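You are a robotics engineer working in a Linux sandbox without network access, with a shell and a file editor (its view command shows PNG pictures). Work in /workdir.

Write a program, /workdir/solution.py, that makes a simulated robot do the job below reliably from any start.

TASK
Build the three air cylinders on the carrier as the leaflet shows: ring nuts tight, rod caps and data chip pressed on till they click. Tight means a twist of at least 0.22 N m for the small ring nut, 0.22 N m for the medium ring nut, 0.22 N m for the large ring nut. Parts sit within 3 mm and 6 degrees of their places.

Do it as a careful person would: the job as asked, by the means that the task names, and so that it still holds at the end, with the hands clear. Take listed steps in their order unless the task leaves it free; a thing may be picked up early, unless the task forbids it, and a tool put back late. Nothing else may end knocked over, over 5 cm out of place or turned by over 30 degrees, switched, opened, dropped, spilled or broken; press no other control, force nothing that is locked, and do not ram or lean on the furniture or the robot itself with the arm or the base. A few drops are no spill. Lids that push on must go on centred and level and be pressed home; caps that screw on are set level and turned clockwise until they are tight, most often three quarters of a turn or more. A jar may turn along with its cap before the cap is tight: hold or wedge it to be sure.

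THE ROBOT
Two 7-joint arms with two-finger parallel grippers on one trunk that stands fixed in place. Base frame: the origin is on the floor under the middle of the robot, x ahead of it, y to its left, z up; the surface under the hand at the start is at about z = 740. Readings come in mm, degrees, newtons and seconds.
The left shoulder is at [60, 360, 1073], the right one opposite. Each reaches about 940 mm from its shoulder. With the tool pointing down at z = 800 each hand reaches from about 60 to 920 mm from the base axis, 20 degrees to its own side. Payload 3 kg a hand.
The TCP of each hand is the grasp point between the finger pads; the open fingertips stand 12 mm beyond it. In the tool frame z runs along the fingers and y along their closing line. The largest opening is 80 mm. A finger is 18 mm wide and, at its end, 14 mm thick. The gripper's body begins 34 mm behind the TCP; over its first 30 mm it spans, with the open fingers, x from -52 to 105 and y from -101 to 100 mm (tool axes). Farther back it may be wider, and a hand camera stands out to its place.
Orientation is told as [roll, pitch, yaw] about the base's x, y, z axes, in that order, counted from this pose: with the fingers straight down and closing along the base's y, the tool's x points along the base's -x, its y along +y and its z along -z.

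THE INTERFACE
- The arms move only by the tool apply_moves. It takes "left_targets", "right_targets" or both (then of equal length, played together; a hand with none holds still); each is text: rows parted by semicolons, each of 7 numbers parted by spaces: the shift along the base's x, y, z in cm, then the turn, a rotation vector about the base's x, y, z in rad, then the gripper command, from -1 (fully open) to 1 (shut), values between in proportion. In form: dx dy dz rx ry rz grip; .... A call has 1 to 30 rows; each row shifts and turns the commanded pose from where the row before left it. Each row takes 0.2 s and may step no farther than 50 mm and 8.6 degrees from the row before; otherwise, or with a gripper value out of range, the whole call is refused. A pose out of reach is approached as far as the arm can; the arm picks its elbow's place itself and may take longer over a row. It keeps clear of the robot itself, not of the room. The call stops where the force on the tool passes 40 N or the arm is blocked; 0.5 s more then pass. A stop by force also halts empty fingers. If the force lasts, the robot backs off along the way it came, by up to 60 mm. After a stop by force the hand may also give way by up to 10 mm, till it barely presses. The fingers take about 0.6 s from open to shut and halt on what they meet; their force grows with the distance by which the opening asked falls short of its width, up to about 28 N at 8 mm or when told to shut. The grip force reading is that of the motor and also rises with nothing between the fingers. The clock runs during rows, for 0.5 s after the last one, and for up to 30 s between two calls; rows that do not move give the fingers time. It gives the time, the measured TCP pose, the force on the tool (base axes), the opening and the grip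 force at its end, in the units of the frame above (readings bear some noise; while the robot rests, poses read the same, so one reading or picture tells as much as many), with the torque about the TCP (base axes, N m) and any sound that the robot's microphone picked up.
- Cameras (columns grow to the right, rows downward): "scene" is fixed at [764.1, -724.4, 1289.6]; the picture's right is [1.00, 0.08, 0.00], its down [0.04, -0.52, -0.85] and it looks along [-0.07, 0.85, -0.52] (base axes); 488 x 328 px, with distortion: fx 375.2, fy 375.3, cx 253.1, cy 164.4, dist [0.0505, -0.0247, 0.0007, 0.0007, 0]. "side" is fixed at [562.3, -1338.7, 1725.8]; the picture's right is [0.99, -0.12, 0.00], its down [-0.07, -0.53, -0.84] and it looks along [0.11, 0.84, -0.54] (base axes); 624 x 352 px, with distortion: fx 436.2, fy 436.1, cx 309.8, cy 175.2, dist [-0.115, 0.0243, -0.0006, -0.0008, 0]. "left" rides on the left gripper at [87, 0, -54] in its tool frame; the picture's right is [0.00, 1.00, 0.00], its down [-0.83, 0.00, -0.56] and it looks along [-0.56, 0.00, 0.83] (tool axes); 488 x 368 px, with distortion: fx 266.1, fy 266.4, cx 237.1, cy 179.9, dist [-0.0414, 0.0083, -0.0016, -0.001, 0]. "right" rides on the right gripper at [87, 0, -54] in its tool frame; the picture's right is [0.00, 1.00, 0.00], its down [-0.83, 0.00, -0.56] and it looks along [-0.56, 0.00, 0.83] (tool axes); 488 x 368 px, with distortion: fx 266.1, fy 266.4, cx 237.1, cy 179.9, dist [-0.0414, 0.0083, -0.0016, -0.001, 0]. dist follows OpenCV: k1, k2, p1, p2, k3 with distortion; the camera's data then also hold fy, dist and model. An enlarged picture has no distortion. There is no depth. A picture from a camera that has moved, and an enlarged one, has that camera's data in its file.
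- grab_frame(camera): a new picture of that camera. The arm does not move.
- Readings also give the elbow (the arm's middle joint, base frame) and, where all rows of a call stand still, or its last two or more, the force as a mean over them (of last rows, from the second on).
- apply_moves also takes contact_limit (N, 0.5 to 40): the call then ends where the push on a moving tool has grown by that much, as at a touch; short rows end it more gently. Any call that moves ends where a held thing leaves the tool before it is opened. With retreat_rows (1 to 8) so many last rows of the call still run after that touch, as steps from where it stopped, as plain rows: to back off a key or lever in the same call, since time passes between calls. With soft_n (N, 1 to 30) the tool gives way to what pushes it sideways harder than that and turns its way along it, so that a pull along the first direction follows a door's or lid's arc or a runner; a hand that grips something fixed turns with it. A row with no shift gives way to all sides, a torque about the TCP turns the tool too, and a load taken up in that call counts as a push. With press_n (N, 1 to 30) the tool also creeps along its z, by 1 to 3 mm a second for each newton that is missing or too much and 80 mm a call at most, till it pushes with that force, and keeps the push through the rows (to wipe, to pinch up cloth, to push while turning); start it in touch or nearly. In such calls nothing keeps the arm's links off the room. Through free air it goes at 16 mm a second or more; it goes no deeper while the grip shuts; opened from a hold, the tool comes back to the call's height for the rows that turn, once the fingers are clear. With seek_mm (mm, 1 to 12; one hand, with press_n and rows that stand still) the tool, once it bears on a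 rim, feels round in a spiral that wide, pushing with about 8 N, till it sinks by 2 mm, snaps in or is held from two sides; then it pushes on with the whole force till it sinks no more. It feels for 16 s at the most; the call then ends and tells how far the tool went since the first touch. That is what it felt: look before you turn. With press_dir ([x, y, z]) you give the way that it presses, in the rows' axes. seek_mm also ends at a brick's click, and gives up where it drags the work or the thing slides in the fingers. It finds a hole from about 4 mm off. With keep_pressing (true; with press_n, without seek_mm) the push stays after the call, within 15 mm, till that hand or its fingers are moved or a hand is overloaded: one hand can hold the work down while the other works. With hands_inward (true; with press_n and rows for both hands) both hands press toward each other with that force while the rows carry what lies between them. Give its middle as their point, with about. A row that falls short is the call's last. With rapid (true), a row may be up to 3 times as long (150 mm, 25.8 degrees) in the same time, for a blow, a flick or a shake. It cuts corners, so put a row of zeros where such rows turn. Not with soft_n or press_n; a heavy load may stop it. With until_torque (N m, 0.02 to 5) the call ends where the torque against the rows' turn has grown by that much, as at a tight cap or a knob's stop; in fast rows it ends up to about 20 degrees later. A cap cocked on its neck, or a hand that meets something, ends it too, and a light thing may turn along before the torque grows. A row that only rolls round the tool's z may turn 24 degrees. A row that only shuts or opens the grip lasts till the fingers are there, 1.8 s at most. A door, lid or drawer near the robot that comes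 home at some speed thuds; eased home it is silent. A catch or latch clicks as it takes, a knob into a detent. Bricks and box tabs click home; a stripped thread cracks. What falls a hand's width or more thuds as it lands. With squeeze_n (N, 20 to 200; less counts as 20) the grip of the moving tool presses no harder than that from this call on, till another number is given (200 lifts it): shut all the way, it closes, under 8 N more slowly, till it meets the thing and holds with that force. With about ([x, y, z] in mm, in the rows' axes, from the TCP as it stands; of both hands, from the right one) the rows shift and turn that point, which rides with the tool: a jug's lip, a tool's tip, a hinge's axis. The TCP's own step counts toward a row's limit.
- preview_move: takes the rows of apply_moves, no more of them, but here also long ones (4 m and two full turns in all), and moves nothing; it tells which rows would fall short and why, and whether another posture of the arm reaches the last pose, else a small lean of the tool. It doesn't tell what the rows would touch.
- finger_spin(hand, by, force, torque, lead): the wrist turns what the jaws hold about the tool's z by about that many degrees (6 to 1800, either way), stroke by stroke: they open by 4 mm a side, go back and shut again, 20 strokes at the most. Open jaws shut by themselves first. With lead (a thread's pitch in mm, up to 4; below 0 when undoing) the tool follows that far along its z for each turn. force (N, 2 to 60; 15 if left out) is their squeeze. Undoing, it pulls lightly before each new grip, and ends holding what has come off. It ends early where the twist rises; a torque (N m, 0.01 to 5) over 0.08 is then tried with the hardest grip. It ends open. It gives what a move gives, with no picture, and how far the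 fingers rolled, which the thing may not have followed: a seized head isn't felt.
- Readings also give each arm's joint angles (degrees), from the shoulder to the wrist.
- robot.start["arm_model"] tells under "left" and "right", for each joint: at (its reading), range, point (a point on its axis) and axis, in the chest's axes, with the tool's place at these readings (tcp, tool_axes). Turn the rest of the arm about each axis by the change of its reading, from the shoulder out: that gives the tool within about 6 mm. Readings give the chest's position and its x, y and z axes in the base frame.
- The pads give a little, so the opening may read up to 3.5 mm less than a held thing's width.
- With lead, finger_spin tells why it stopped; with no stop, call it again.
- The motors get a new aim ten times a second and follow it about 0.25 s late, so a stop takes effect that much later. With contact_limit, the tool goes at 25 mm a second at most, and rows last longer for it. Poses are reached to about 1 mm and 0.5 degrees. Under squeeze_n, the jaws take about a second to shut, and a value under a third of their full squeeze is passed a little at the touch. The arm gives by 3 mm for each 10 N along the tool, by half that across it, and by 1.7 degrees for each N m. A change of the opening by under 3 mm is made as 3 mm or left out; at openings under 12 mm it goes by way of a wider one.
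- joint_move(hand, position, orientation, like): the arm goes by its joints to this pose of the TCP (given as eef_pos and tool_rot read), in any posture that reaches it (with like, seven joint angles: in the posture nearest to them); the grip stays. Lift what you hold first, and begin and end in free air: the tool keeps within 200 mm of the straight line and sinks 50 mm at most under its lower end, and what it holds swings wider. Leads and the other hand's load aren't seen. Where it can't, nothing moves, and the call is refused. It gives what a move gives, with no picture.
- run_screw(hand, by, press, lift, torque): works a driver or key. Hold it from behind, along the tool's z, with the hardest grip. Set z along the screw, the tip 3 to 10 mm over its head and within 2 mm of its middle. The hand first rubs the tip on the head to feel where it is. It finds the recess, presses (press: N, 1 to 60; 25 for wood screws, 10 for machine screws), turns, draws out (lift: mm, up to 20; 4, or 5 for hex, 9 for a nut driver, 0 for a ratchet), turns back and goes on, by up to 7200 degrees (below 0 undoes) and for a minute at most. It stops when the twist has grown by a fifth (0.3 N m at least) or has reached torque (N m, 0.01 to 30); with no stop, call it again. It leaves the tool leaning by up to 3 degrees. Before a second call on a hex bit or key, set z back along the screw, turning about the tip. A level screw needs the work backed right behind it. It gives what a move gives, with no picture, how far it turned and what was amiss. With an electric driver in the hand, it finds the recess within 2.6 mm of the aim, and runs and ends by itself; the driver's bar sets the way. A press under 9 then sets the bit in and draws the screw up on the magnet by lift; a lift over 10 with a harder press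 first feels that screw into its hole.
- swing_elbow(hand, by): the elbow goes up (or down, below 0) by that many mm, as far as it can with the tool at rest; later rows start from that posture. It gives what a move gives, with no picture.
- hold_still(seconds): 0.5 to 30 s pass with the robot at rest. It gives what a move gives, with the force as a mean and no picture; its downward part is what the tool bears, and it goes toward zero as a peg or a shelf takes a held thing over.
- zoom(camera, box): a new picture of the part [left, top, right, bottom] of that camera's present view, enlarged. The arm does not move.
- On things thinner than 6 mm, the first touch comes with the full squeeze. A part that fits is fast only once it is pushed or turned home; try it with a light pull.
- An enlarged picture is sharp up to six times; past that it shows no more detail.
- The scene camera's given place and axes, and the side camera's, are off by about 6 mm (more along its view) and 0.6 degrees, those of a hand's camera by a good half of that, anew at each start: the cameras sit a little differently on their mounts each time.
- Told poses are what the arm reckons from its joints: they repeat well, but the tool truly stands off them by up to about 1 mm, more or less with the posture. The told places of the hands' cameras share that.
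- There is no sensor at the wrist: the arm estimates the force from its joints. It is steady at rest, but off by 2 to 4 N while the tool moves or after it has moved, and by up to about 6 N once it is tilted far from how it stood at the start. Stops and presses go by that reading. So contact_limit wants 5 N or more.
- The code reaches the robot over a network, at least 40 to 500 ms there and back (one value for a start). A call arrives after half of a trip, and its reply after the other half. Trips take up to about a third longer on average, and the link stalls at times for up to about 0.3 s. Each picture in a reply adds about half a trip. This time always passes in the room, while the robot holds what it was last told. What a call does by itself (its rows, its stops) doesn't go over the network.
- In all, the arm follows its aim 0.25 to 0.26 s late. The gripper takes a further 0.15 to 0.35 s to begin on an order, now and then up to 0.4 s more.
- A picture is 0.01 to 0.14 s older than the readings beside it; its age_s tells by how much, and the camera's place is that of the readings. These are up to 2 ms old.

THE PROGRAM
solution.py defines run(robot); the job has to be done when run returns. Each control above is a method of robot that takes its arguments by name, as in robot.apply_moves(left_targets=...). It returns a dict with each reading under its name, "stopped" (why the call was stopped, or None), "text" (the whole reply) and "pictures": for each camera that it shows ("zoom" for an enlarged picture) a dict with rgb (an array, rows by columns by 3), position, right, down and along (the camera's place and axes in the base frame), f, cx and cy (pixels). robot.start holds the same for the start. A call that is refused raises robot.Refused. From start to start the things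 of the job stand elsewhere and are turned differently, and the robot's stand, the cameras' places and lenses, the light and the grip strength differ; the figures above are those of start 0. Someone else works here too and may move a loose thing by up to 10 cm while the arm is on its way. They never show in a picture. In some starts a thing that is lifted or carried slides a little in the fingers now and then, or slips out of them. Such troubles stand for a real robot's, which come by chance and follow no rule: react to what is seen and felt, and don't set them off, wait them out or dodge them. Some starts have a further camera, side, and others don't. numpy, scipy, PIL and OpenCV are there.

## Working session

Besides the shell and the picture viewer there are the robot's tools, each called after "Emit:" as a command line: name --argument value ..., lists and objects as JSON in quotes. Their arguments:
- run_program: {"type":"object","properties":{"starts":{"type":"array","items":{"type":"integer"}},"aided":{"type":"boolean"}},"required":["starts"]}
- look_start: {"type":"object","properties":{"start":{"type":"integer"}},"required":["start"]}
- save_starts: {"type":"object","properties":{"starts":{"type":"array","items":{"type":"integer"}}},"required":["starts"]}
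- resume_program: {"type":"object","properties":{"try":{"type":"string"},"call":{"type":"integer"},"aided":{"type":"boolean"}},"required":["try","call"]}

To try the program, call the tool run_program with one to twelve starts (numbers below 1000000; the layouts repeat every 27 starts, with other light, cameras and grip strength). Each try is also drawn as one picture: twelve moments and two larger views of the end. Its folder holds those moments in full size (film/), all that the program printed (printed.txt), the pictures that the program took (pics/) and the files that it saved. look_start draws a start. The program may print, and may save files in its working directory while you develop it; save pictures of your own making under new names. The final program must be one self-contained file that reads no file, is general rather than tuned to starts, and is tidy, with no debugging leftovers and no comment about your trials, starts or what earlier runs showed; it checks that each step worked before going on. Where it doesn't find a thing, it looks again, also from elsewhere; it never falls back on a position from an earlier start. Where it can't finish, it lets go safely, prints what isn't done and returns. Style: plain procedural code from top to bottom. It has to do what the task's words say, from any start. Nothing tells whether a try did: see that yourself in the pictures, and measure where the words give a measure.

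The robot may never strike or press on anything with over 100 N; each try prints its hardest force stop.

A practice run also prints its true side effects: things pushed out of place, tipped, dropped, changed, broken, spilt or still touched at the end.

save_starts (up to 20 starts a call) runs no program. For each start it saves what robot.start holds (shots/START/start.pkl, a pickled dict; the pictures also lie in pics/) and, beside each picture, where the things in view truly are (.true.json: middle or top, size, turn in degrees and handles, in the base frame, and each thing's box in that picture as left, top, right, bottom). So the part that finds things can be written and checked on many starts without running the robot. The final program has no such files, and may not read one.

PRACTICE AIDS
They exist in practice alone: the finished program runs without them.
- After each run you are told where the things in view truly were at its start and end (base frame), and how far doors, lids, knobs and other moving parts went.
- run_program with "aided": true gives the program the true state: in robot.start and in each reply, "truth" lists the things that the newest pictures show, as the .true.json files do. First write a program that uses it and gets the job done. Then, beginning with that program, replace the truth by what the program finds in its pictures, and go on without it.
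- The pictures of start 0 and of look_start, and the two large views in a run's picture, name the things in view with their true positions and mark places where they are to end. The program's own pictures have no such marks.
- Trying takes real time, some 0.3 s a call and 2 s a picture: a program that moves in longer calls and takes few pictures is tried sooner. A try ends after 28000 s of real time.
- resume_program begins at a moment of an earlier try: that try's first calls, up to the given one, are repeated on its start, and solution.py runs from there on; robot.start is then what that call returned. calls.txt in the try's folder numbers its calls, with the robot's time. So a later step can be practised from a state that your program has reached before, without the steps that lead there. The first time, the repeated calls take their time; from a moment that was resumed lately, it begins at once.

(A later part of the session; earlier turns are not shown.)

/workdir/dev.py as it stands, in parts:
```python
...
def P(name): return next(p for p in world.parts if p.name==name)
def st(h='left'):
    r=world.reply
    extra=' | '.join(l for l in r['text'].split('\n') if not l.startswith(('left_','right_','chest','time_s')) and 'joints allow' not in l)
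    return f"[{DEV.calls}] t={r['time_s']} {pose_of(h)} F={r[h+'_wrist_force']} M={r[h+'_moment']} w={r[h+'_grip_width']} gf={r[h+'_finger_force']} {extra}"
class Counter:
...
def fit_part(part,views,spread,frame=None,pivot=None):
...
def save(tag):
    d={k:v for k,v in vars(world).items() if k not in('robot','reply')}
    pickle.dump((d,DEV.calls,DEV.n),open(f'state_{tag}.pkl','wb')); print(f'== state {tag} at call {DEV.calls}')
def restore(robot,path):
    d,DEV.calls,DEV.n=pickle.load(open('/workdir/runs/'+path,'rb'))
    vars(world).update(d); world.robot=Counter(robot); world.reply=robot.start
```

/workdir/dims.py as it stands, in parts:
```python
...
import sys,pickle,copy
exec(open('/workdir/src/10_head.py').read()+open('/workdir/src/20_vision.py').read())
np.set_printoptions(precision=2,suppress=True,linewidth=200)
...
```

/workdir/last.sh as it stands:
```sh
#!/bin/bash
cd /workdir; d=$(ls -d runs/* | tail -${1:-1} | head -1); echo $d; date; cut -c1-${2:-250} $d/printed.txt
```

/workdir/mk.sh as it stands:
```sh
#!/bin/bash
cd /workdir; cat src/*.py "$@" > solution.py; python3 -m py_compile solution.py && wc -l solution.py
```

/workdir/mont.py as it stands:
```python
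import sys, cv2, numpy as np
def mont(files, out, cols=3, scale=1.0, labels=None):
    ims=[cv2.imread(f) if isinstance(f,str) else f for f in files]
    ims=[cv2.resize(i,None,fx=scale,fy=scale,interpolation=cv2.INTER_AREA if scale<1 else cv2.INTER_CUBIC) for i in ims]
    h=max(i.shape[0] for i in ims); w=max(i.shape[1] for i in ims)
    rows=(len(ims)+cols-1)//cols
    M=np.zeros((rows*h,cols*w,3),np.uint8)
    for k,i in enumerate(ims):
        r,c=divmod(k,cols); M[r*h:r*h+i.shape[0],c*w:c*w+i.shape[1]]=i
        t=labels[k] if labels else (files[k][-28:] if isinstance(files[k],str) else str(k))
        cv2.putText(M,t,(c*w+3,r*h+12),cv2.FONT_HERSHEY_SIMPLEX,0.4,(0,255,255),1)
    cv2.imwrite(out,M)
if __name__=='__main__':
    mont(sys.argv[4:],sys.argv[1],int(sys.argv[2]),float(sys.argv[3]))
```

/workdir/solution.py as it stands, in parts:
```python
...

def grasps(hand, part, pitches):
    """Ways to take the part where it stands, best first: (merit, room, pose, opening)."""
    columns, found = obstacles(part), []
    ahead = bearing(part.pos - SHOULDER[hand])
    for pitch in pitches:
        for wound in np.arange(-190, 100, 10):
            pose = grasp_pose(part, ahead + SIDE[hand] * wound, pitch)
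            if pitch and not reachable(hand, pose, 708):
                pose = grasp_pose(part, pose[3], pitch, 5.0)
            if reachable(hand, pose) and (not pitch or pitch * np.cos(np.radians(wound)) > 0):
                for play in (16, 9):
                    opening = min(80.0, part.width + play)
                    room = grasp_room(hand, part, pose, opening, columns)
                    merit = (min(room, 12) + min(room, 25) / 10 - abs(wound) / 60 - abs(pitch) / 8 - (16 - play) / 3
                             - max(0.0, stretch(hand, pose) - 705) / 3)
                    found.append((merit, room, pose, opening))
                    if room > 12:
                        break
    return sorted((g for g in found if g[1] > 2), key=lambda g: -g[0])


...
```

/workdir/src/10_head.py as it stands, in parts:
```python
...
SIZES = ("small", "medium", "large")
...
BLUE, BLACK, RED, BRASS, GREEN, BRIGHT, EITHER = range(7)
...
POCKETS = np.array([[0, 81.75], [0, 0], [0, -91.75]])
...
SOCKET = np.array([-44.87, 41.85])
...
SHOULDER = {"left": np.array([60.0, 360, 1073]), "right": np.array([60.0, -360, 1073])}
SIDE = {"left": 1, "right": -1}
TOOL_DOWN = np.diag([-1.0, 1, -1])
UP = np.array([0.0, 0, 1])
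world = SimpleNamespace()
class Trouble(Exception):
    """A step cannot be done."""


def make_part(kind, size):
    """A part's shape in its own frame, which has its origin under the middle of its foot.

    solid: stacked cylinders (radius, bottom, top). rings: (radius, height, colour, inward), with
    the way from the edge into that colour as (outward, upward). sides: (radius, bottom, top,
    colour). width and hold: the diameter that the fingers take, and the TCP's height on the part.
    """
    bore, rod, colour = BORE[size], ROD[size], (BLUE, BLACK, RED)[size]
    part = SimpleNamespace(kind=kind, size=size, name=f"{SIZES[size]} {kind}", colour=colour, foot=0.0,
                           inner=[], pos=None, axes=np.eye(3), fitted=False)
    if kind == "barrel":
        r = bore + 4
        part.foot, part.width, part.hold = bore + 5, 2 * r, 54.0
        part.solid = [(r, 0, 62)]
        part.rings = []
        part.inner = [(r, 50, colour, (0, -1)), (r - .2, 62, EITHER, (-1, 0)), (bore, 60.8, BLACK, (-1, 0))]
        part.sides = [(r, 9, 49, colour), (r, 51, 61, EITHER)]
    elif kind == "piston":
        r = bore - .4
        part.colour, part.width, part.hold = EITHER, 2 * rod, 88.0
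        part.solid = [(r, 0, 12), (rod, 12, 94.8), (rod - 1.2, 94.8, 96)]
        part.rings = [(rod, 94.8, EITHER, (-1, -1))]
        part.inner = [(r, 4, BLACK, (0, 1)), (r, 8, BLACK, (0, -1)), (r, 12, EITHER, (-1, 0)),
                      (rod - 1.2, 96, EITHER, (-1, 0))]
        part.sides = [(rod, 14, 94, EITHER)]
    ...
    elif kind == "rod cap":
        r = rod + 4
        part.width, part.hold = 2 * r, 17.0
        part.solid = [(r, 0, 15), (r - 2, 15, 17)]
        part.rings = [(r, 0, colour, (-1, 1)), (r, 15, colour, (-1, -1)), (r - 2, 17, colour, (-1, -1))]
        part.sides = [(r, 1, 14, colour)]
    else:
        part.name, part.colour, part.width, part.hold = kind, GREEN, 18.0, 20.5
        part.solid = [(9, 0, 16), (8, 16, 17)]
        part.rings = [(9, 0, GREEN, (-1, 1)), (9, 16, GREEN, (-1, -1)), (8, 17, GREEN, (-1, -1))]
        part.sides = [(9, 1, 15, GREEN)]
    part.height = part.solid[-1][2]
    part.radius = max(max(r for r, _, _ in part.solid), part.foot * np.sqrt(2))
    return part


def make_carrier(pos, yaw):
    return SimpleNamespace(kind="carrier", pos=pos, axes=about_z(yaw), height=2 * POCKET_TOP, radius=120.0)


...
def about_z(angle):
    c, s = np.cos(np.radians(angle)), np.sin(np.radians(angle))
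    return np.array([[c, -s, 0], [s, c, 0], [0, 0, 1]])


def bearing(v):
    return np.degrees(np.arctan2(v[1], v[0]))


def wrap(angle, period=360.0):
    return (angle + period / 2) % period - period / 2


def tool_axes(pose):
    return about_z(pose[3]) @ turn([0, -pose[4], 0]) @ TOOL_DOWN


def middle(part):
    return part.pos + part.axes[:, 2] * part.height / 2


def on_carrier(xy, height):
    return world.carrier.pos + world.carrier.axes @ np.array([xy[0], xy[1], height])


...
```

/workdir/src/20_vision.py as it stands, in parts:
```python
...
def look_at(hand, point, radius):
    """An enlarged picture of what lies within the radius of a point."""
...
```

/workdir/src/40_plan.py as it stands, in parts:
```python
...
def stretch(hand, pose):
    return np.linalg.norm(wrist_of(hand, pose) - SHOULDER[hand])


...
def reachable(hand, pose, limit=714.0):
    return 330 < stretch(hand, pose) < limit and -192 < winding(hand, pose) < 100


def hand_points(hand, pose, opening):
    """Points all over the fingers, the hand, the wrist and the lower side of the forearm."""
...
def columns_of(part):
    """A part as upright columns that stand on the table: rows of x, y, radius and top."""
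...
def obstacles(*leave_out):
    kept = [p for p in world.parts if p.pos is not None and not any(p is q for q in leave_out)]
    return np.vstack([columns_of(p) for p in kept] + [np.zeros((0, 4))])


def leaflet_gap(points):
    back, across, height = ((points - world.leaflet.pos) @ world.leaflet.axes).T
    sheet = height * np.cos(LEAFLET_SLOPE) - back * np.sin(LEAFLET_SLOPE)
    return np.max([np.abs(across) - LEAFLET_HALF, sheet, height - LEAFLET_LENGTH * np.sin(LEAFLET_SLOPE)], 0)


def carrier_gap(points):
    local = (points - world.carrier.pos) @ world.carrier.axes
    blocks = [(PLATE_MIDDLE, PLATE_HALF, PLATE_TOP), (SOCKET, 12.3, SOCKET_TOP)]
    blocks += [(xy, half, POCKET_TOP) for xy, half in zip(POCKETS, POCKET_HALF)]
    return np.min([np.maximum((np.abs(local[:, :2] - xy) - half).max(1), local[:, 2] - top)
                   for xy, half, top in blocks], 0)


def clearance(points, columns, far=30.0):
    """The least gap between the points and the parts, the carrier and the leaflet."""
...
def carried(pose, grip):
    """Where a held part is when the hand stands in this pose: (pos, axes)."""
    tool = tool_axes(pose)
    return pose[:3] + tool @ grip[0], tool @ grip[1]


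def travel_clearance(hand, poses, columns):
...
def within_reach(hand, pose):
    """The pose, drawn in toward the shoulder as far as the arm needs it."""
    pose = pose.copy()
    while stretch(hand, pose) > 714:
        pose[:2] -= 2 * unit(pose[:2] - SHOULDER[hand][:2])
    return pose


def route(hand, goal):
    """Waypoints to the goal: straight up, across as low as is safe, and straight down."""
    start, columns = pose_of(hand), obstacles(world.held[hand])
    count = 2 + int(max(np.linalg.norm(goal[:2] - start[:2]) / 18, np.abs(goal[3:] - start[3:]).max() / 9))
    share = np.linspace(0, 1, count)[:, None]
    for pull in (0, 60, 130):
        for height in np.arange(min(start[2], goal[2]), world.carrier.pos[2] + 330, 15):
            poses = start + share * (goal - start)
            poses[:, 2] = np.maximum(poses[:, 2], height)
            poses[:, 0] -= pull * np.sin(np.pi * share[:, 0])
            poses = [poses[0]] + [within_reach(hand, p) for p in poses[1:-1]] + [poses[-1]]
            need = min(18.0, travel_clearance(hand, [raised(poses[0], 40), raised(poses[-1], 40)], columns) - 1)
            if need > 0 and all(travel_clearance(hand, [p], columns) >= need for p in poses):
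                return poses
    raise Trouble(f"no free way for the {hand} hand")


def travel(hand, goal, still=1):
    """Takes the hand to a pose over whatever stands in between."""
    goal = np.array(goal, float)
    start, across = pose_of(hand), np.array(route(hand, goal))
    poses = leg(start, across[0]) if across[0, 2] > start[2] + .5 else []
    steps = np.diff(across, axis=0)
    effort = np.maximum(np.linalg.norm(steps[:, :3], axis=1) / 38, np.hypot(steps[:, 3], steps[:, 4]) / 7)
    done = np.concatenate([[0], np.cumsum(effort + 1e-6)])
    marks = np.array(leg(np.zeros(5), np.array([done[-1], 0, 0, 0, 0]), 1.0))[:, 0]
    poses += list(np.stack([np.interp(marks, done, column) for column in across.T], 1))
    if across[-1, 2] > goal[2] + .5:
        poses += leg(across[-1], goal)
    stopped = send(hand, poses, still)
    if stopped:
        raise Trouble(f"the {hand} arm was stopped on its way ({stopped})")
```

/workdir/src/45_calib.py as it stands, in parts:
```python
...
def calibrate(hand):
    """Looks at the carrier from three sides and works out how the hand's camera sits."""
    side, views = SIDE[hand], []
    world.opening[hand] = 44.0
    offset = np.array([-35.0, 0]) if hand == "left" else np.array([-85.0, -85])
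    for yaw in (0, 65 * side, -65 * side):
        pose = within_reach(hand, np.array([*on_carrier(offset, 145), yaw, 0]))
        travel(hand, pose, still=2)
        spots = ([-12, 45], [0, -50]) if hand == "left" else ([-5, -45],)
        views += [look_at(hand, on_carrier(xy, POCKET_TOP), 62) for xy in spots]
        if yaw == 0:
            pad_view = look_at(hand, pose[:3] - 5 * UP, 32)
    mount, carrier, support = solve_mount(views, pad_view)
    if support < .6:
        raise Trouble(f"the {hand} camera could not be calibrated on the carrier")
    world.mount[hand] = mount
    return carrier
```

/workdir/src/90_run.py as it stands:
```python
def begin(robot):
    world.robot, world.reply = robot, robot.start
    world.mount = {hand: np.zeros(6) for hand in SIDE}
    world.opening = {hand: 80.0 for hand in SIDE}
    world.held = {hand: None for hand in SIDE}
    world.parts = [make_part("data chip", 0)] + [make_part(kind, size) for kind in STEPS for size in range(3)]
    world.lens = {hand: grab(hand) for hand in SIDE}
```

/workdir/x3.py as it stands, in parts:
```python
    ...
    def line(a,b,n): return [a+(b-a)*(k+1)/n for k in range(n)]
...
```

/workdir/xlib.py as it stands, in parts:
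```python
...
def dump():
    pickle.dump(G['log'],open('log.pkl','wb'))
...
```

```bash
cd /workdir && cat > src/30_motion.py <<'EOF'
# ---------------------------------------------------------------- moving the arms

def reading(hand, name):
    return np.array(world.reply[f"{hand}_{name}"], float)


def opening_of(hand):
    return float(reading(hand, "grip_width"))


def tool_of(hand):
    rotation = Rotation.from_euler("xyz", reading(hand, "tool_rot"), degrees=True)
    return reading(hand, "eef_pos"), rotation.as_matrix() @ TOOL_DOWN


def as_pose(hand, tcp, tool):
    """The pose of a tool near the present one, with the yaw counted on as far as the last joint has turned."""
    yaw = bearing(tool[:, 1]) - 90
    wound = bearing(tcp - SHOULDER[hand]) + SIDE[hand] * reading(hand, "joint angles")[6]
    pitch = np.degrees(np.arctan2(tool[:, 2] @ about_z(yaw)[:, 0], -tool[2, 2]))
    return np.array([*tcp, wound + wrap(yaw - wound), pitch])


def pose_of(hand):
    return as_pose(hand, *tool_of(hand))


def aim_of(hand):
    return as_pose(hand, *world.aim[hand])


def raised(pose, by):
    return pose + np.array([0, 0, by, 0, 0])


def take_reply(hand, reply, astray=False):
    """Notes a reply, and the pose that the next rows will count from."""
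    world.reply = reply
    world.heard += [line for line in reply["text"].splitlines() if line.startswith("heard")]
    (tcp, tool), (aim, axes) = tool_of(hand), world.aim[hand]
    free = np.linalg.norm(reading(hand, "wrist_force")) < 5.5
    if astray or reply["stopped"] or (free and (np.linalg.norm(tcp - aim) > 2 or np.abs(tool - axes).max() > .025)):
        world.aim[hand] = (tcp, tool)


def send(hand, poses, **options):
    """Plays one row per pose. Gives why the arm stopped early, or None."""
    for first in range(0, len(poses), 30):
        rows = []
        for pose in poses[first:first + 30]:
            (tcp, tool), axes = world.aim[hand], tool_axes(pose)
            spin = Rotation.from_matrix(axes @ tool.T).as_rotvec()
            rows.append([*(pose[:3] - tcp) / 10, *spin, 1 - world.opening[hand] / 40])
            world.aim[hand] = (pose[:3], axes)
        text = "; ".join(" ".join(f"{v:.5f}" for v in row) for row in rows)
        take_reply(hand, world.robot.apply_moves(**{f"{hand}_targets": text}, **options), "press_n" in options)
        part = world.held[hand]
        if part is not None and opening_of(hand) < part.width - 4.5:
            world.held[hand] = None
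            part.pos = carried(pose_of(hand), part.grip)[0]
            raise Lost(part, "slipped out of the fingers")
        if world.reply["stopped"]:
            return world.reply["stopped"]
    return None


def leg(start, end, step=36.0, swing=6.5):
    """Poses along a straight line, eased in and out."""
    change = end - start
    length = max(np.linalg.norm(change[:3]) / step, np.hypot(change[3], change[4]) / swing)
    count = int(np.ceil(length))
    weights = np.ones(max(count, 1)) if count < 2 else np.array([.4, *np.ones(count - 1), .45, .15])
    return list(start + np.outer(np.cumsum(weights) / weights.sum(), change))


def move(hand, *waypoints, step=36.0, **options):
    """Moves through the waypoints. Gives why the arm stopped early, or None."""
    poses = [aim_of(hand)]
    for waypoint in waypoints:
        poses += leg(poses[-1], np.array(waypoint, float), step)
    return send(hand, poses[1:] + poses[-1:], **options)


def set_fingers(hand, opening):
    """Opens the fingers to that width, or shuts them on what lies between them."""
    world.opening[hand] = float(np.clip(opening, 0, 80))
    row = f"0 0 0 0 0 0 {1 - world.opening[hand] / 40:.4f}"
    take_reply(hand, world.robot.apply_moves(**{f"{hand}_targets": row}))


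EOF
python3 - <<'EOF'
import re
p='/workdir/src/10_head.py'; s=open(p).read()
s=s.replace('''    """A step cannot be done."""
''','''    """A step cannot be done."""


class Lost(Trouble):
    """A part is not where it should be."""

    def __init__(self, part, how):
        super().__init__(f"the {part.name} {how}")
        self.part = part
''')
s=s.replace('''        part.solid = [(9, 0, 16), (8, 16, 17)]
        part.rings = [(9, 0, GREEN, (-1, 1)), (9, 16, GREEN, (-1, -1)), (8, 17, GREEN, (-1, -1))]
        part.sides = [(9, 1, 15, GREEN)]''','''        part.solid = [(8.85, 1.2, 16), (8, 16, 17)]
        part.rings = [(8.85, 1.2, GREEN, (-1, 1)), (8.85, 16, GREEN, (-1, -1)), (8, 17, GREEN, (-1, -1))]
        part.sides = [(8.85, 2, 15, GREEN)]''')
s=s.replace('''part.sides = [(r, 9, 49, colour), (r, 51, 61, EITHER)]''','''part.sides = [(r - .5, 9, 49, colour), (r, 51, 61, EITHER)]''')
open(p,'w').write(s)
p='/workdir/src/40_plan.py'; s=open(p).read()
s=s.replace('''def travel(hand, goal, still=1):''','def travel(hand, goal):')
s=s.replace('''    start, across = pose_of(hand), np.array(route(hand, goal))''','''    start, across = aim_of(hand), np.array(route(hand, goal))''')
s=s.replace('''    start, columns = pose_of(hand), obstacles(world.held[hand])''','''    start, columns = aim_of(hand), obstacles(world.held[hand])''')
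s=s.replace('''send(hand, poses, still)''','send(hand, poses + [goal])')
s+='''
def park(hand):
    """Takes a hand out of the other one's way."""
    pose = np.array([470, 520 * SIDE[hand], world.carrier.pos[2] + 290, 0, 0])
    if np.linalg.norm(aim_of(hand)[:3] - pose[:3]) > 20:
        travel(hand, pose)


'''
open(p,'w').write(s)
p='/workdir/src/45_calib.py'; s=open(p).read()
s=s.replace('travel(hand, pose, still=2)','travel(hand, pose)')
open(p,'w').write(s)
EOF
cat > src/50_handle.py <<'EOF'
# ---------------------------------------------------------------- taking and setting down parts

def grasp_pose(part, yaw, pitch, short=0.0):
    """The pose that takes an upright part; a leaning hand may stop a little short of its axis."""
    slant, sign = np.radians(abs(pitch)), np.sign(pitch)
    tip = 12.2 * np.cos(slant) + 9 * np.sin(slant)
    floor = {"guide bush": 10.8, "rod cap": 3.0, "ring nut": 3.0, "data chip": 3.0}.get(part.kind, 0)
    height = max(part.hold - 12.2 + min(tip, 12.2) - (3 if pitch else 0), floor + tip)
    aside = about_z(yaw)[:, 0] * sign * (3 * np.sin(slant) + short)
    return np.array([*(part.pos - aside + height * UP), yaw, pitch])


def grasp_room(hand, part, pose, opening, columns):
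    points = hand_points(hand, pose, opening)
    body = points[((points - pose[:3]) @ tool_axes(pose))[:, 2] < -33]
    return min(clearance(points, columns), clearance(body, columns_of(part)) + 3,
               body[:, 2].min() - world.carrier.pos[2] - 2)


def grasps(hand, part, pitches):
    """Ways to take the part where it stands, best first: (merit, room, pose, opening)."""
    columns, found = obstacles(part), []
    ahead = bearing(part.pos - SHOULDER[hand])
    for pitch in pitches:
        for wound in np.arange(-190, 100, 10):
            pose = grasp_pose(part, ahead + SIDE[hand] * wound, pitch)
            if pitch and not reachable(hand, pose, 708):
                pose = grasp_pose(part, pose[3], pitch, 5.0)
            if reachable(hand, pose) and (not pitch or pitch * np.cos(np.radians(wound)) > 0):
                for play in (16, 9):
                    opening = min(80.0, part.width + play)
                    room = grasp_room(hand, part, pose, opening, columns)
                    merit = (min(room, 12) + min(room, 25) / 10 - abs(wound) / 60 - abs(pitch) / 8 - (16 - play) / 3
                             - max(0.0, stretch(hand, pose) - 705) / 3)
                    found.append((merit, room, pose, opening))
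                    if room > 12:
                        break
    return sorted((g for g in found if g[1] > 2), key=lambda g: -g[0])


def close_up(hand, part, margin):
    return look_at(hand, middle(part), part.radius + part.height * .35 + margin + 4)


def spot_part(hand, part, spread=(3, 3, .01, .01, .01, 3)):
    """Looks at a part from where the hand is and corrects its place. Gives whether it is there."""
    spread = np.array(spread, float)
    spread[5] = spread[5] if part.foot else .01
    pos, axes, support = fit_part(part, [close_up(hand, part, 2.5 * spread[0])], spread)
    if support > .45:
        part.pos, part.axes = pos, axes
    return support > .45


def check_grip(hand, part, spread=(1.5, .7, 1.5, .3, 2, 1.5)):
    """Looks how the part sits in the fingers. Gives whether it is there."""
    tcp, tool = tool_of(hand)
    part.pos, part.axes = tcp + tool @ part.grip[0], tool @ part.grip[1]
    spread = np.array(spread, float)
    spread[5] = spread[5] if part.foot else .01
    pos, axes, support = fit_part(part, [close_up(hand, part, 2.5 * spread[0])], spread, tool, tcp + 3 * tool[:, 2])
    if support > .4:
        part.pos, part.axes = pos, axes
        part.grip = ((pos - tcp) @ tool, tool.T @ axes)
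    return support > .4


def pick(hand, part, pose, opening):
    """Takes the part with the planned grasp."""
    world.opening[hand] = opening
    above = max(25.0, part.pos[2] + part.height + 28 - pose[2])
    travel(hand, raised(pose, above))
    planned = part.pos.copy()
    if not spot_part(hand, part):
        raise Lost(part, "is not where it was")
    pose = pose + np.array([*(part.pos - planned), 0, 0])
    if move(hand, raised(pose, above - 5), pose, step=5, contact_limit=10):
        raise Trouble(f"the fingers met something on their way to the {part.name}")
    set_fingers(hand, 0)
    spot_part(hand, part, (.8, .8, .01, .01, .01, 1.5))
    tcp, tool = tool_of(hand)
    part.grip = ((part.pos - tcp) @ tool, tool.T @ part.axes)
    world.held[hand] = part
    move(hand, raised(aim_of(hand), 15), step=8)
    check_grip(hand, part)


def pose_for(part, pos, yaw):
    """The hand's pose at that yaw which holds the part upright at pos."""
    lean = part.grip[1][:, 2]
    pose = np.array([0, 0, 0, yaw, np.degrees(np.arctan2(-lean[0], -lean[2]))])
    pose[4] *= abs(pose[4]) > 1.2
    pose[:3] = pos - tool_axes(pose) @ part.grip[0]
    return pose


def let_go(hand, part, play=10.0, rise=30.0):
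    part.pos, part.axes = carried(pose_of(hand), part.grip)
    world.held[hand] = None
    set_fingers(hand, part.width + play)
    move(hand, raised(aim_of(hand), 8), raised(aim_of(hand), rise), step=15)


def free_spot(hand, part):
    """Where the hand can set its part down for the left hand to take it upright: (place, yaw)."""
    columns, table = obstacles(part), world.carrier.pos[2]
    x, y = np.meshgrid(np.arange(world.front, 800, 15.0), np.arange(-240, 600, 15.0))
    spots = np.stack([x.ravel(), y.ravel(), 0 * x.ravel() + table], 1)
    gaps = (np.hypot(spots[:, :1] - columns[:, 0], spots[:, 1:2] - columns[:, 1]) - columns[:, 2]).min(1)
    gaps = np.min([gaps, carrier_gap(spots) - 10, leaflet_gap(spots) - 40], 0) - part.radius
    far = np.max([np.linalg.norm(spots[:, :2] - SHOULDER[h][:2], axis=1) for h in ("left", hand)], 0)
    merit = np.minimum(gaps, 45) - np.linalg.norm(spots - part.pos, axis=1) / 40
    stand_in, best = make_part(part.kind, part.size), (0, None, None)
    for index in [i for i in np.argsort(-merit) if gaps[i] > 12 and far[i] < 770][:60:3]:
        stand_in.pos = spots[index]
        taking = max((g[1] for g in grasps("left", stand_in, [0], part)), default=0)
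        for yaw in aim_of(hand)[3] + np.array([0, 20, -20, 40, -40, 60, -60, 90, -90]):
            pose = pose_for(part, stand_in.pos, yaw)
            if reachable(hand, pose):
                room = min(taking, grasp_room(hand, stand_in, pose, part.width + 10, columns))
                if room > 8:
                    return stand_in.pos, yaw
                best = max(best, (room, stand_in.pos, yaw), key=lambda b: b[0])
    if best[0] < 3:
        raise Trouble(f"there is no room to set the {part.name} down")
    return best[1:]


def set_down(hand, part):
    place, yaw = free_spot(hand, part)
    travel(hand, pose_for(part, place + 14 * UP, yaw))
    check_grip(hand, part)
    move(hand, pose_for(part, place + 5 * UP, yaw), pose_for(part, place - 1.0 * UP, yaw), step=2.5, contact_limit=8)
    let_go(hand, part)
    part.pos[2] = place[2]
    part.axes = about_z(bearing(part.axes[:, 0]))


def fetch(part):
    """Ends with the left hand holding the part upright."""
    upright = grasps("left", part, [0])
    if not upright or upright[0][1] < 5:
        leans = [0, 12, -12, 22, -22, 32, -32, 42, -42]
        ways = [(g, hand) for hand in SIDE if np.linalg.norm((part.pos - SHOULDER[hand])[:2]) < 930
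                for g in grasps(hand, part, leans)[:1]]
        if not ways:
            raise Trouble(f"neither hand can get at the {part.name}")
        (_, _, pose, opening), hand = max(ways, key=lambda way: way[0][0])
        if hand == "right" or pose[4]:
            park("left" if hand == "right" else "right")
            pick(hand, part, pose, opening)
            set_down(hand, part)
            upright = grasps("left", part, [0])
    park("right")
    pick("left", part, *upright[0][2:])


EOF
python3 - <<'EOF'
p='/workdir/src/50_handle.py'; s=open(p).read()
s=s.replace('def grasps(hand, part, pitches):','def grasps(hand, part, pitches, *leave_out):').replace('columns, found = obstacles(part), []','columns, found = obstacles(part, *leave_out), []')
open(p,'w').write(s)
p='/workdir/src/90_run.py'; s=open(p).read()
s=s.replace('''    world.held =''','''    world.aim = {hand: tool_of(hand) for hand in SIDE}
    world.heard = []
    world.held =''')
open(p,'w').write(s)
EOF
cat > x5.py <<'EOF'
def from_truth(robot):
    for t in robot.start['truth']:
        p=P(t['name']); p.pos=np.array([*t['centre'][:2],740.]); p.axes=about_z(t['yaw'])
    for n,xy in (('data chip',(620,139)),('large ring nut',(682,-257)),('large rod cap',(912,558))): P(n).pos=np.array([*xy,740.])
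    world.carrier=make_carrier(np.array([765.,160,740]),0)
    world.leaflet=SimpleNamespace(pos=np.array([894.,25,740]),axes=about_z(9.5)); world.front=545
def rel(part,pos): return carried(pose_of('left'),part.grip)[0]-[pos[0],pos[1],world.carrier.pos[2]]
def probe(part,pos,yaw,zs,limit=12,step=3):
    for z in zs:
        q=pose_for(part,np.array([pos[0],pos[1],world.carrier.pos[2]+z]),yaw)
        s=move('left',q,step=step,contact_limit=limit); print('  z',z,'part',rel(part,pos),st())
        if s: break
def hover(part,pos,z,yaw):
    goal=np.array([pos[0],pos[1],world.carrier.pos[2]+z])
    travel('left',pose_for(part,goal,yaw)); check_grip('left',part); print('  hover',rel(part,pos),st())
def run(robot):
    begin(Counter(robot)); from_truth(robot)
    park('right')
    world.carrier=calibrate('left'); print(world.mount,world.carrier.pos,bearing(world.carrier.axes[:,0]))
    for p in world.parts: p.pos[2]=world.carrier.pos[2]
    park('left'); c=calibrate('right'); print(world.mount,c.pos,bearing(c.axes[:,0]))
    save('cal')
    h='left'
    part=P('data chip'); fetch(part); seat=on_carrier(SOCKET,12)
    hover(part,seat,24,0); probe(part,seat,0,[13])
    send(h,[aim_of(h)]*8,press_n=22); print(rel(part,seat),st())
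    let_go(h,part); part.pos=seat; spot_part(h,part,(1,1,2,.5,.5,1))
    for size in range(3):
        part=P(SIZES[size]+' barrel'); fetch(part)
        seat=on_carrier(POCKETS[size],12)
        Y=lambda: wrap(pose_of(h)[3]-bearing(part.axes[:,0])+bearing(world.carrier.axes[:,0]),90)
        hover(part,seat,26,Y()); probe(part,seat,Y(),[22,10.5])
        let_go(h,part); part.pos=seat; part.axes=world.carrier.axes; spot_part(h,part,(1,1,.01,.01,.01,1))
    save('barrel')
    part=P('small piston'); fetch(part); seat=P('small barrel').pos
    hover(part,seat,80,0); save('piston')
    probe(part,seat,0,[77,72,66,60,40,24,18,16,14,12])
EOF
./mk.sh dev.py x5.py
```

```text
1041 solution.py
```

Emit:
run_program --starts '[0]' --aided true

```text
start 0: the program ran to its end; ended at 225 s after 111 calls; force stops 0; side effects: cyl small piston is still touched; picture: runs/008_start0/film.png
truly, at the start (base frame, mm): small barrel middle [730.0, 349.0, 771.0], turned -114.0 degrees; small piston middle [665.0, -43.0, 788.0], turned -95.0 degrees; small spring middle [735.0, 577.0, 757.0], turned -88.0 degrees; small guide bush middle [759.0, 526.0, 751.0], turned -73.0 degrees; medium barrel middle [810.0, -78.0, 771.0], turned -101.0 degrees; medium piston middle [574.0, 393.0, 788.0], turned -87.0 degrees; medium spring middle [611.0, -137.0, 757.0], turned -117.0 degrees; medium guide bush middle [844.0, 375.0, 751.0], turned -64.0 degrees; large barrel middle [730.0, -55.0, 771.0], turned -71.0 degrees; large piston middle [615.0, 301.0, 788.0], turned -109.0 degrees; large spring middle [574.0, -81.0, 757.0], turned -110.0 degrees; large guide bush middle [828.0, 451.0, 751.0], turned -91.0 degrees; small ring nut middle [796.0, -169.0,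 748.0], turned -102.0 degrees; small rod cap middle [683.0, -194.0, 748.0], turned -94.0 degrees; medium ring nut middle [659.0, 550.0, 748.0], turned -84.0 degrees; medium rod cap middle [790.0, -250.0, 748.0], turned -113.0 degrees
truly, at the end (base frame, mm): small barrel middle [766.0, 242.0, 783.0], turned -90.0 degrees; small piston middle [767.0, 241.0, 810.0], turned -61.0 degrees; small spring middle [735.0, 577.0, 757.0], turned -88.0 degrees; small guide bush middle [759.0, 526.0, 751.0], turned -73.0 degrees; medium barrel middle [766.0, 160.0, 783.0], turned -90.0 degrees; medium piston middle [574.0, 393.0, 788.0], turned -87.0 degrees; medium spring middle [611.0, -137.0, 757.0], turned -117.0 degrees; medium guide bush middle [844.0, 375.0, 751.0], turned -64.0 degrees; large barrel middle [766.0, 68.0, 783.0], turned 0.0 degrees; large piston middle [615.0, 301.0, 788.0], turned -109.0 degrees; large spring middle [574.0, -81.0, 757.0], turned -110.0 degrees; large guide bush middle [828.0, 451.0, 751.0], turned -91.0 degrees; small ring nut middle [796.0, -169.0, 748.0], turned -102.0 degrees; small rod cap middle [683.0, -194.0, 748.0], turned -94.0 degrees; medium ring nut middle [659.0, 550.0, 748.0], turned -84.0 degrees; medium rod cap middle [790.0, -250.0, 748.0], turned -113.0 degrees
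21] yaw=0.5
  hover [-1.62  0.68 25.21] [87] t=179.8 [762.7  68.6 818.4  29.1  -0.1] F=[1.6, -1.1, -3.4] M=[-0.05, 0.19, 0.08] w=47.6 gf=27.9 
  z 22 part [-0.62  0.28 21.31] [88] t=182.3 [763.7  68.2 814.5  29.1  -0.1] F=[-0.8, -0.8, -2.9] M=[0.07, 0.0, 0.02] w=47.6 gf=27.7 
  z 10.5 part [ 0.44  0.17 10.91] [89] t=184.5 [764.6  68.  804.1  28.8   0.1] F=[1.6, -2.2, -2.2] M=[-0.14, 0.07, -0.1] w=47.6 gf=28.5 
   fit 24 large barrel sup=0.60 pos=[764.94  68.28 750.65] d=[-0.31  0.2  -0.  ] tilt=[ 0. -0.] yaw=0.9
== state barrel at call 92
   fit 25 small piston sup=0.93 pos=[663.86 -43.38 738.65] d=[-1.14 -0.38 -0.  ] tilt=[-0.  0.] yaw=-95.0
   fit 26 small piston sup=0.88 pos=[663.6  -43.82 738.65] d=[-0.26 -0.44 -0.  ] tilt=[-0.  0.] yaw=-95.0
   fit 27 small piston (held) sup=0.90 pos=[664.7  -43.61 753.62] d=[ 0.6  -0.2  -0.63] tilt=[-0.14  0.02] yaw=-95.0
   fit 28 small piston (held) sup=0.83 pos=[764.29 241.9  818.38] d=[-0.7   0.26  0.46] tilt=[-0.24 -0.  ] yaw=-61.5
  hover [-0.86  0.6  79.73] [101] t=205.7 [763.7 242.1 905.6  -0.    0.1] F=[0.9, 1.4, -2.7] M=[-0.3, 0.21, 0.13] w=9.4 gf=27.9 
== state piston at call 101
  z 77 part [ 0.14  0.6  76.53] [102] t=208.1 [764.7 242.1 902.4  -0.    0.1] F=[0.8, 1.3, -3.1] M=[-0.2, 0.15, 0.15] w=9.4 gf=27.9 
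  z 72 part [ 0.14  0.7  71.53] [103] t=210.0 [764.7 242.2 897.4  -0.    0.1] F=[1.0, -0.1, -0.8] M=[-0.09, 0.16, 0.16] w=9.4 gf=27.9 
  z 66 part [-0.06  0.5  65.53] [104] t=211.8 [764.5 242.  891.4  -0.    0.1] F=[0.9, -0.3, -0.3] M=[-0.21, 0.04, 0.04] w=9.4 gf=28.2 
  z 60 part [-0.06  0.8  59.73] [105] t=213.7 [764.5 242.3 885.6  -0.    0.1] F=[1.1, -0.7, -1.3] M=[-0.09, 0.04, 0.11] w=9.4 gf=28.3 
  z 40 part [-0.06  0.4  39.53] [106] t=216.5 [764.5 241.9 865.4  -0.    0.1] F=[-0.1, -0.4, -1.0] M=[-0.01, -0.03, 0.01] w=9.4 gf=27.9 
  z 24 part [-0.36  0.5  22.93] [107] t=219.1 [764.2 242.  848.8  -0.    0.1] F=[0.2, -0.7, -1.7] M=[-0.02, 0.17, 0.11] w=9.4 gf=28.1 
  z 18 part [ 0.74  0.3  21.83] [108] t=221.0 [765.3 241.8 847.7  -0.    0.1] F=[-1.4, -0.8, 5.9] M=[-0.03, 0.25, 0.18] w=9.4 gf=27.5 
  z 16 part [ 1.09  0.2  21.73] [109] t=222.2 [765.5 241.7 847.6  -0.    0.2] F=[-1.2, -0.5, 8.9] M=[-0.02, 0.22, 0.18] w=9.4 gf=28.0 
  z 14 part [ 1.64 -0.1  21.53] [110] t=223.5 [765.9 241.4 847.4  -0.    0.3] F=[-2.1, -0.2, 12.2] M=[-0.01, 0.25, 0.17] w=9.4 gf=28.0 
  z 12 part [ 2.85  0.1  21.54] [111] t=224.7 [766.8 241.6 847.4  -0.    0.5] F=[-2.3, -1.5, 14.8] M=[-0.01, 0.14, 0.13] w=9.4 gf=28.1
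```

```bash
cd /workdir && ./last.sh 1 230 | head -62; python3 mont.py tmp/m.jpg 4 .8 runs/008_start0/fits/0{02,09,10,11,12,13,14,15,16,17,18,19,25,26,27,28}.jpg
```

```text
runs/008_start0
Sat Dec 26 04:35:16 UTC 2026
{'left': array([-1.27, -0.09, -2.51,  0.18, -0.34, -0.09]), 'right': array([0., 0., 0., 0., 0., 0.])} [765.02 159.83 738.65] 0.14062779167876505
{'left': array([-1.27, -0.09, -2.51,  0.18, -0.34, -0.09]), 'right': array([ 0.59,  1.77,  8.83,  0.1 , -0.37,  0.08])} [765.44 160.19 738.09] -0.12116968395045624
== state cal at call 21
   fit 1 data chip sup=1.00 pos=[619.72 139.22 738.65] d=[-0.28  0.22  0.  ] tilt=[0. 0.] yaw=-0.0
   fit 2 data chip sup=1.00 pos=[619.36 138.72 738.65] d=[-0.36 -0.5   0.  ] tilt=[-0. -0.] yaw=-0.0
   fit 3 data chip (held) sup=1.00 pos=[620.03 138.5  753.02] d=[ 0.47 -0.02 -0.23] tilt=[-0.15  0.05] yaw=-0.0
   fit 4 data chip (held) sup=1.00 pos=[718.77 201.66 762.81] d=[-0.98 -0.02  0.59] tilt=[-0.07  0.28] yaw=21.1
  hover [-1.28  0.1  24.16] [31] t=67.2 [719.1 202.1 783.2  -0.2   0.3] F=[0.0, -1.0, -1.6] M=[0.05, 0.01, 0.07] w=16.8 gf=28.0 
  z 13 part [-0.58 -0.   13.36] [32] t=70.0 [719.8 202.  772.4  -0.2   0.3] F=[-0.7, -2.0, 0.9] M=[0.16, -0.02, 0.02] w=16.8 gf=27.4 
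[-0.04  0.19 11.56] [33] t=72.4 [720.3 202.2 770.6  -0.1   0.4] F=[-9.7, 2.3, 22.1] M=[0.02, 0.04, 0.12] w=16.8 gf=28.1 heard: snap
   fit 5 data chip sup=0.75 pos=[719.9  201.84 751.06] d=[-0.15  0.27  0.41] tilt=[-0.17  0.31] yaw=21.2
   fit 6 small barrel sup=0.66 pos=[728.91 348.59 738.65] d=[-1.09 -0.41 -0.  ] tilt=[-0.  0.] yaw=-116.7
   fit 7 small barrel sup=0.65 pos=[729.15 348.49 738.65] d=[ 0.24 -0.1  -0.  ] tilt=[-0.  0.] yaw=-116.8
   fit 8 small barrel (held) sup=0.80 pos=[730.12 348.18 751.98] d=[ 1.57 -0.11 -0.97] tilt=[0.07 0.05] yaw=-115.0
   fit 9 small barrel (held) sup=0.83 pos=[763.57 241.2  764.15] d=[-0.94  0.25 -0.23] tilt=[0.29 0.4 ] yaw=-89.0
  hover [-1.4  -0.03 25.5 ] [45] t=92.3 [762.7 241.  819.7  23.8  -0.2] F=[0.1, -0.7, -3.1] M=[0.04, 0.16, 0.04] w=32.4 gf=27.6 
  z 22 part [-0.21  0.01 22.1 ] [46] t=94.7 [763.8 241.  816.3  23.3  -0.1] F=[-0.3, -1.1, -2.3] M=[0.03, -0.04, 0.05] w=32.4 gf=27.6 
  z 10.5 part [-0.02  0.44 11.3 ] [47] t=97.0 [763.9 241.4 805.5  23.3   0. ] F=[0.9, 0.1, 0.5] M=[-0.09, -0.05, -0.04] w=32.4 gf=28.6 
   fit 10 small barrel sup=0.58 pos=[765.15 241.45 750.65] d=[ 0.33 -0.12 -0.  ] tilt=[0. 0.] yaw=0.4
   fit 11 medium barrel sup=0.51 pos=[808.79 -77.55 738.65] d=[-1.21  0.45 -0.  ] tilt=[-0. -0.] yaw=-103.4
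   fit 12 medium barrel sup=0.54 pos=[809.1  -76.79 738.65] d=[ 0.3   0.76 -0.  ] tilt=[-0. -0.] yaw=-101.0
   fit 13 medium barrel (held) sup=0.80 pos=[810.24 -76.45 752.45] d=[ 0.91  0.43 -1.5 ] tilt=[-0.17  0.07] yaw=-100.9
   fit 14 medium barrel (held) sup=0.77 pos=[604.    30.06 754.28] d=[-0.24  0.01  0.83] tilt=[1.29 0.57] yaw=-100.9
   fit 15 medium barrel sup=0.70 pos=[602.62  28.3  738.65] d=[-1.29 -1.73 -0.  ] tilt=[-0.  0.] yaw=-98.7
   fit 16 medium barrel sup=0.67 pos=[602.58  27.94 738.65] d=[-0.04 -0.36 -0.  ] tilt=[ 0. -0.] yaw=-97.9
   fit 17 medium barrel (held) sup=0.85 pos=[603.62  27.16 752.62] d=[ 1.24 -0.78 -1.22] tilt=[0.03 0.43] yaw=-100.4
   fit 18 medium barrel (held) sup=0.82 pos=[765.17 160.56 764.49] d=[-0.57 -0.11  0.16] tilt=[-0.34  0.33] yaw=-90.0
  hover [ 0.18  0.82 25.83] [73] t=153.7 [764.1 161.9 818.7 -20.2   0.2] F=[-0.4, 0.4, -2.8] M=[-0.13, 0.0, -0.09] w=39.0 gf=27.7 
  z 22 part [-0.02  0.82 21.43] [74] t=156.1 [763.9 161.9 814.3 -20.2   0.2] F=[-0.6, -1.1, -0.4] M=[-0.07, 0.01, 0.03] w=39.0 gf=28.2 
  z 10.5 part [ 0.58 -0.28 11.43] [75] t=158.3 [764.5 160.8 804.3 -20.1   0.2] F=[1.2, -2.7, 1.8] M=[-0.05, 0.03, 0.2] w=39.0 gf=27.7 
   fit 19 medium barrel sup=0.56 pos=[765.17 160.1  750.65] d=[ 0.15  0.28 -0.  ] tilt=[ 0. -0.] yaw=1.5
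   fit 20 large barrel sup=0.83 pos=[729.23 -55.63 738.65] d=[-0.77 -0.63 -0.  ] tilt=[-0. -0.] yaw=-72.7
   fit 21 large barrel sup=0.67 pos=[728.84 -56.26 738.65] d=[-0.39 -0.63 -0.  ] tilt=[ 0. -0.] yaw=-72.0
   fit 22 large barrel (held) sup=0.77 pos=[730.09 -56.38 752.77] d=[ 1.08 -0.41 -0.78] tilt=[0.03 0.06] yaw=-70.8
   fit 23 large barrel (held) sup=0.83 pos=[763.67  68.68 763.86] d=[-1.1  -0.15 -0.51] tilt=[0.15 0.21] yaw=0.5
  hover [-1.62  0.68 25.21] [87] t=179.8 [762.7  68.6 818.4  29.1  -0.1] F=[1.6, -1.1, -3.4] M=[-0.05, 0.19, 0.08] w=47.6 gf=27.9 
  z 22 part [-0.62  0.28 21.31] [88] t=182.3 [763.7  68.2 814.5  29.1  -0.1] F=[-0.8, -0.8, -2.9] M=[0.07, 0.0, 0.02] w=47.6 gf=27.7 
  z 10.5 part [ 0.44  0.17 10.91] [89] t=184.5 [764.6  68.  804.1  28.8   0.1] F=[1.6, -2.2, -2.2] M=[-0.14, 0.07, -0.1] w=47.6 gf=28.5 
   fit 24 large barrel sup=0.60 pos=[764.94  68.28 750.65] d=[-0.31  0.2  -0.  ] tilt=[ 0. -0.] yaw=0.9
== state barrel at call 92
   fit 25 small piston sup=0.93 pos=[663.86 -43.38 738.65] d=[-1.14 -0.38 -0.  ] tilt=[-0.  0.] yaw=-95.0
   fit 26 small piston sup=0.88 pos=[663.6  -43.82 738.65] d=[-0.26 -0.44 -0.  ] tilt=[-0.  0.] yaw=-95.0
   fit 27 small piston (held) sup=0.90 pos=[664.7  -43.61 753.62] d=[ 0.6  -0.2  -0.63] tilt=[-0.14  0.02] yaw=-95.0
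   fit 28 small piston (held) sup=0.83 pos=[764.29 241.9  818.38] d=[-0.7   0.26  0.46] tilt=[-0.24 -0.  ] yaw=-61.5
  hover [-0.86  0.6  79.73] [101] t=205.7 [763.7 242.1 905.6  -0.    0.1] F=[0.9, 1.4, -2.7] M=[-0.3, 0.21, 0.13] w=9.4 gf=27.9 
== state piston at call 101
  z 77 part [ 0.14  0.6  76.53] [102] t=208.1 [764.7 242.1 902.4  -0.    0.1] F=[0.8, 1.3, -3.1] M=[-0.2, 0.15, 0.15] w=9.4 gf=27.9 
  z 72 part [ 0.14  0.7  71.53] [103] t=210.0 [764.7 242.2 897.4  -0.    0.1] F=[1.0, -0.1, -0.8] M=[-0.09, 0.16, 0.16] w=9.4 gf=27.9 
  z 66 part [-0.06  0.5  65.53] [104] t=211.8 [764.5 242.  891.4  -0.    0.1] F=[0.9, -0.3, -0.3] M=[-0.21, 0.04, 0.04] w=9.4 gf=28.2 
  z 60 part [-0.06  0.8  59.73] [105] t=213.7 [764.5 242.3 885.6  -0.    0.1] F=[1.1, -0.7, -1.3] M=[-0.09, 0.04, 0.11] w=9.4 gf=28.3 
  z 40 part [-0.06  0.4  39.53] [106] t=216.5 [764.5 241.9 865.4  -0.    0.1] F=[-0.1, -0.4, -1.0] M=[-0.01, -0.03, 0.01] w=9.4 gf=27.9 
  z 24 part [-0.36  0.5  22.93] [107] t=219.1 [764.2 242.  848.8  -0.    0.1] F=[0.2, -0.7, -1.7] M=[-0.02, 0.17, 0.11] w=9.4 gf=28.1 
  z 18 part [ 0.74  0.3  21.83] [108] t=221.0 [765.3 241.8 847.7  -0.    0.1] F=[-1.4, -0.8, 5.9] M=[-0.03, 0.25, 0.18] w=9.4 gf=27.5 
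  z 16 part [ 1.09  0.2  21.73] [109] t=222.2 [765.5 241.7 847.6  -0.    0.2] F=[-1.2, -0.5, 8.9] M=[-0.02, 0.22, 0.18] w=9.4 gf=28.0 
  z 14 part [ 1.64 -0.1  21.53] [110] t=223.5 [765.9 241.4 847.4  -0.    0.3] F=[-2.1, -0.2, 12.2] M=[-0.01, 0.25, 0.17] w=9.4 gf=28.0 
  z 12 part [ 2.85  0.1  21.54] [111] t=224.7 [766.8 241.6 847.4  -0.    0.5] F=[-2.3, -1.5, 14.8] M=[-0.01, 0.14, 0.13] w=9.4 gf=28.1 
```

View /workdir/tmp/m.jpg

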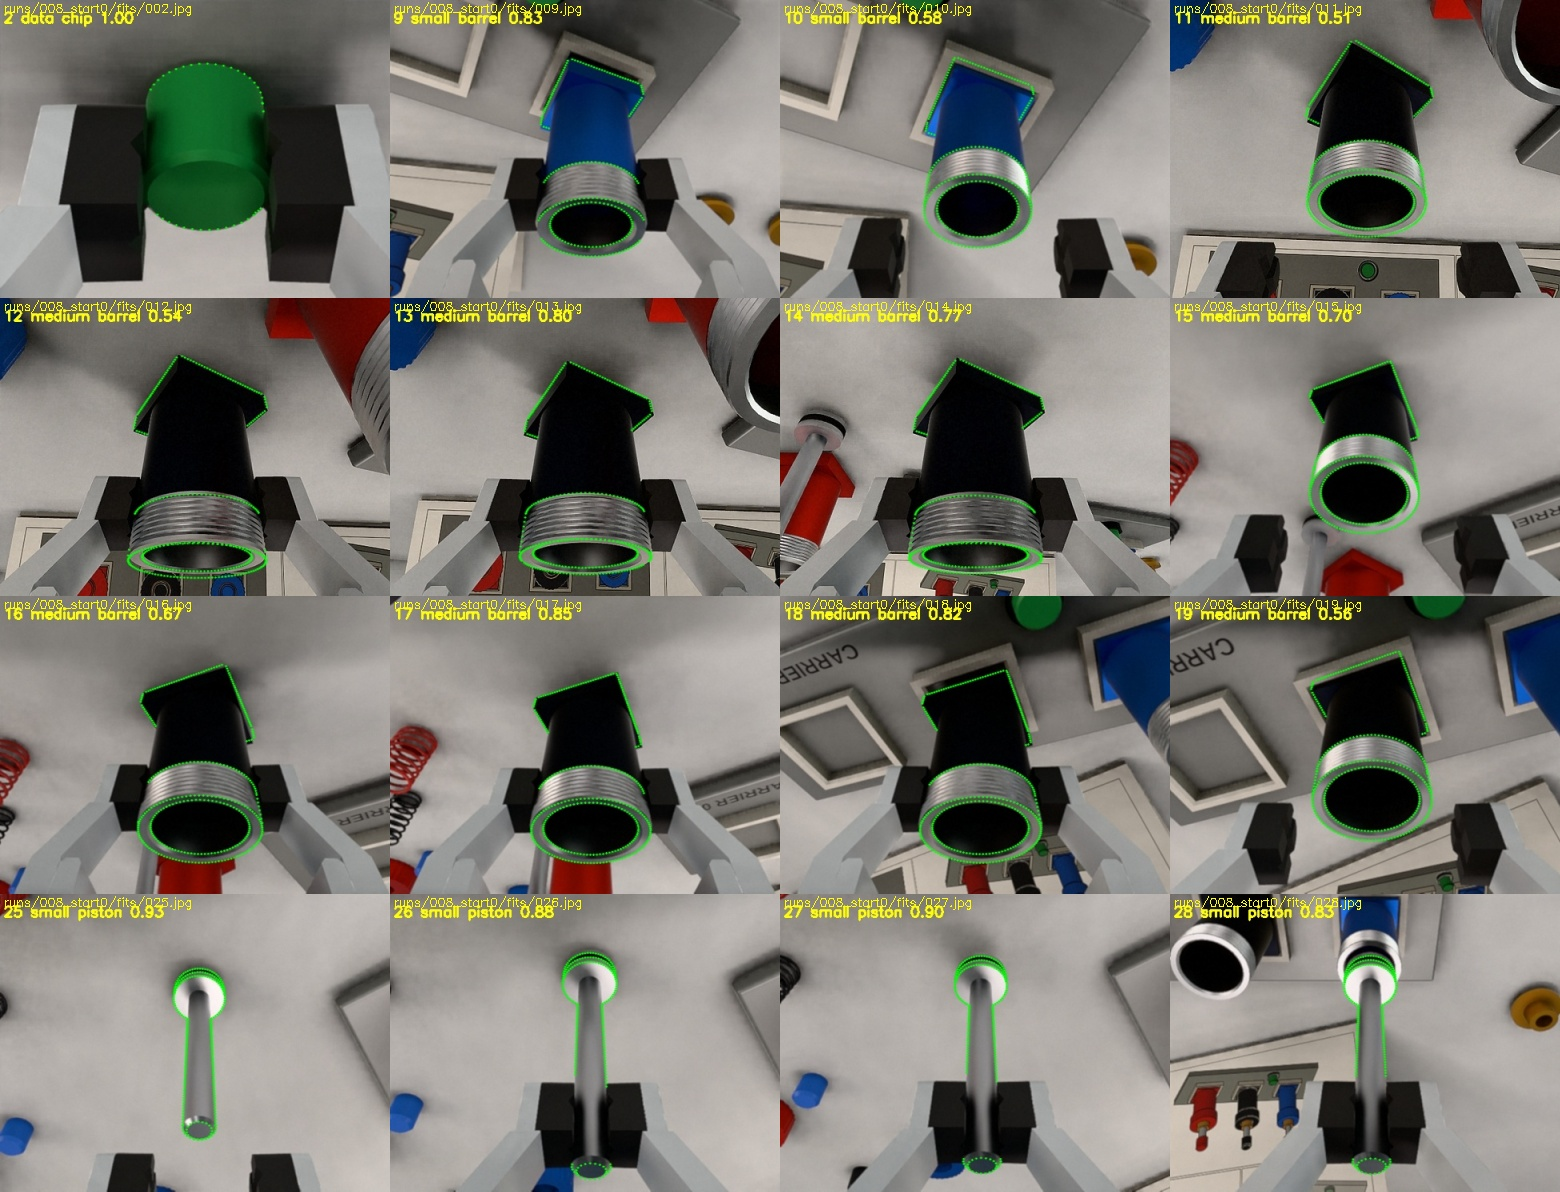

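```bash
cd /workdir && cat > x6.py <<'EOF'
def run(robot):
    restore(robot,'008_start0/state_cal.pkl')
    T=world.carrier.pos[2]; out=[]
    for h in ('right','left'):
        park('left' if h=='right' else 'right')
        world.opening[h]=0
        xy=(600,30) if h=='right' else (640,210)
        travel(h,[*xy,T+20,0,0])
        for z in (15,14,13,12,11,10):
            move(h,[*xy,T+z,0,0],step=1); print(h,z,round(pose_of(h)[2]-T,2),st(h))
        move(h,[*xy,T+40,0,0])
        world.opening[h]=70
        ps=[p for p in world.parts if (p.pos[1]>100)==(h=='left')]
        for yaw in ((0,-80,80) if h=='left' else (0,80,-80)):
            for p in sorted(ps,key=lambda p:p.pos[1]):
                pose=within_reach(h,np.array([*p.pos[:2],T+max(p.height+25,60),yaw+bearing(p.pos-SHOULDER[h]),0]))
                while travel_clearance(h,[pose],obstacles())<10: pose[2]+=5; pose=within_reach(h,pose)
                try: travel(h,pose)
                except Trouble as e: print(e); continue
                out.append((p.name,vars(close_up(h,p,3))))
    pickle.dump((out,world.parts,world.mount,world.carrier),open('views.pkl','wb'))
EOF
./mk.sh dev.py x6.py
```

```text
1025 solution.py
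```

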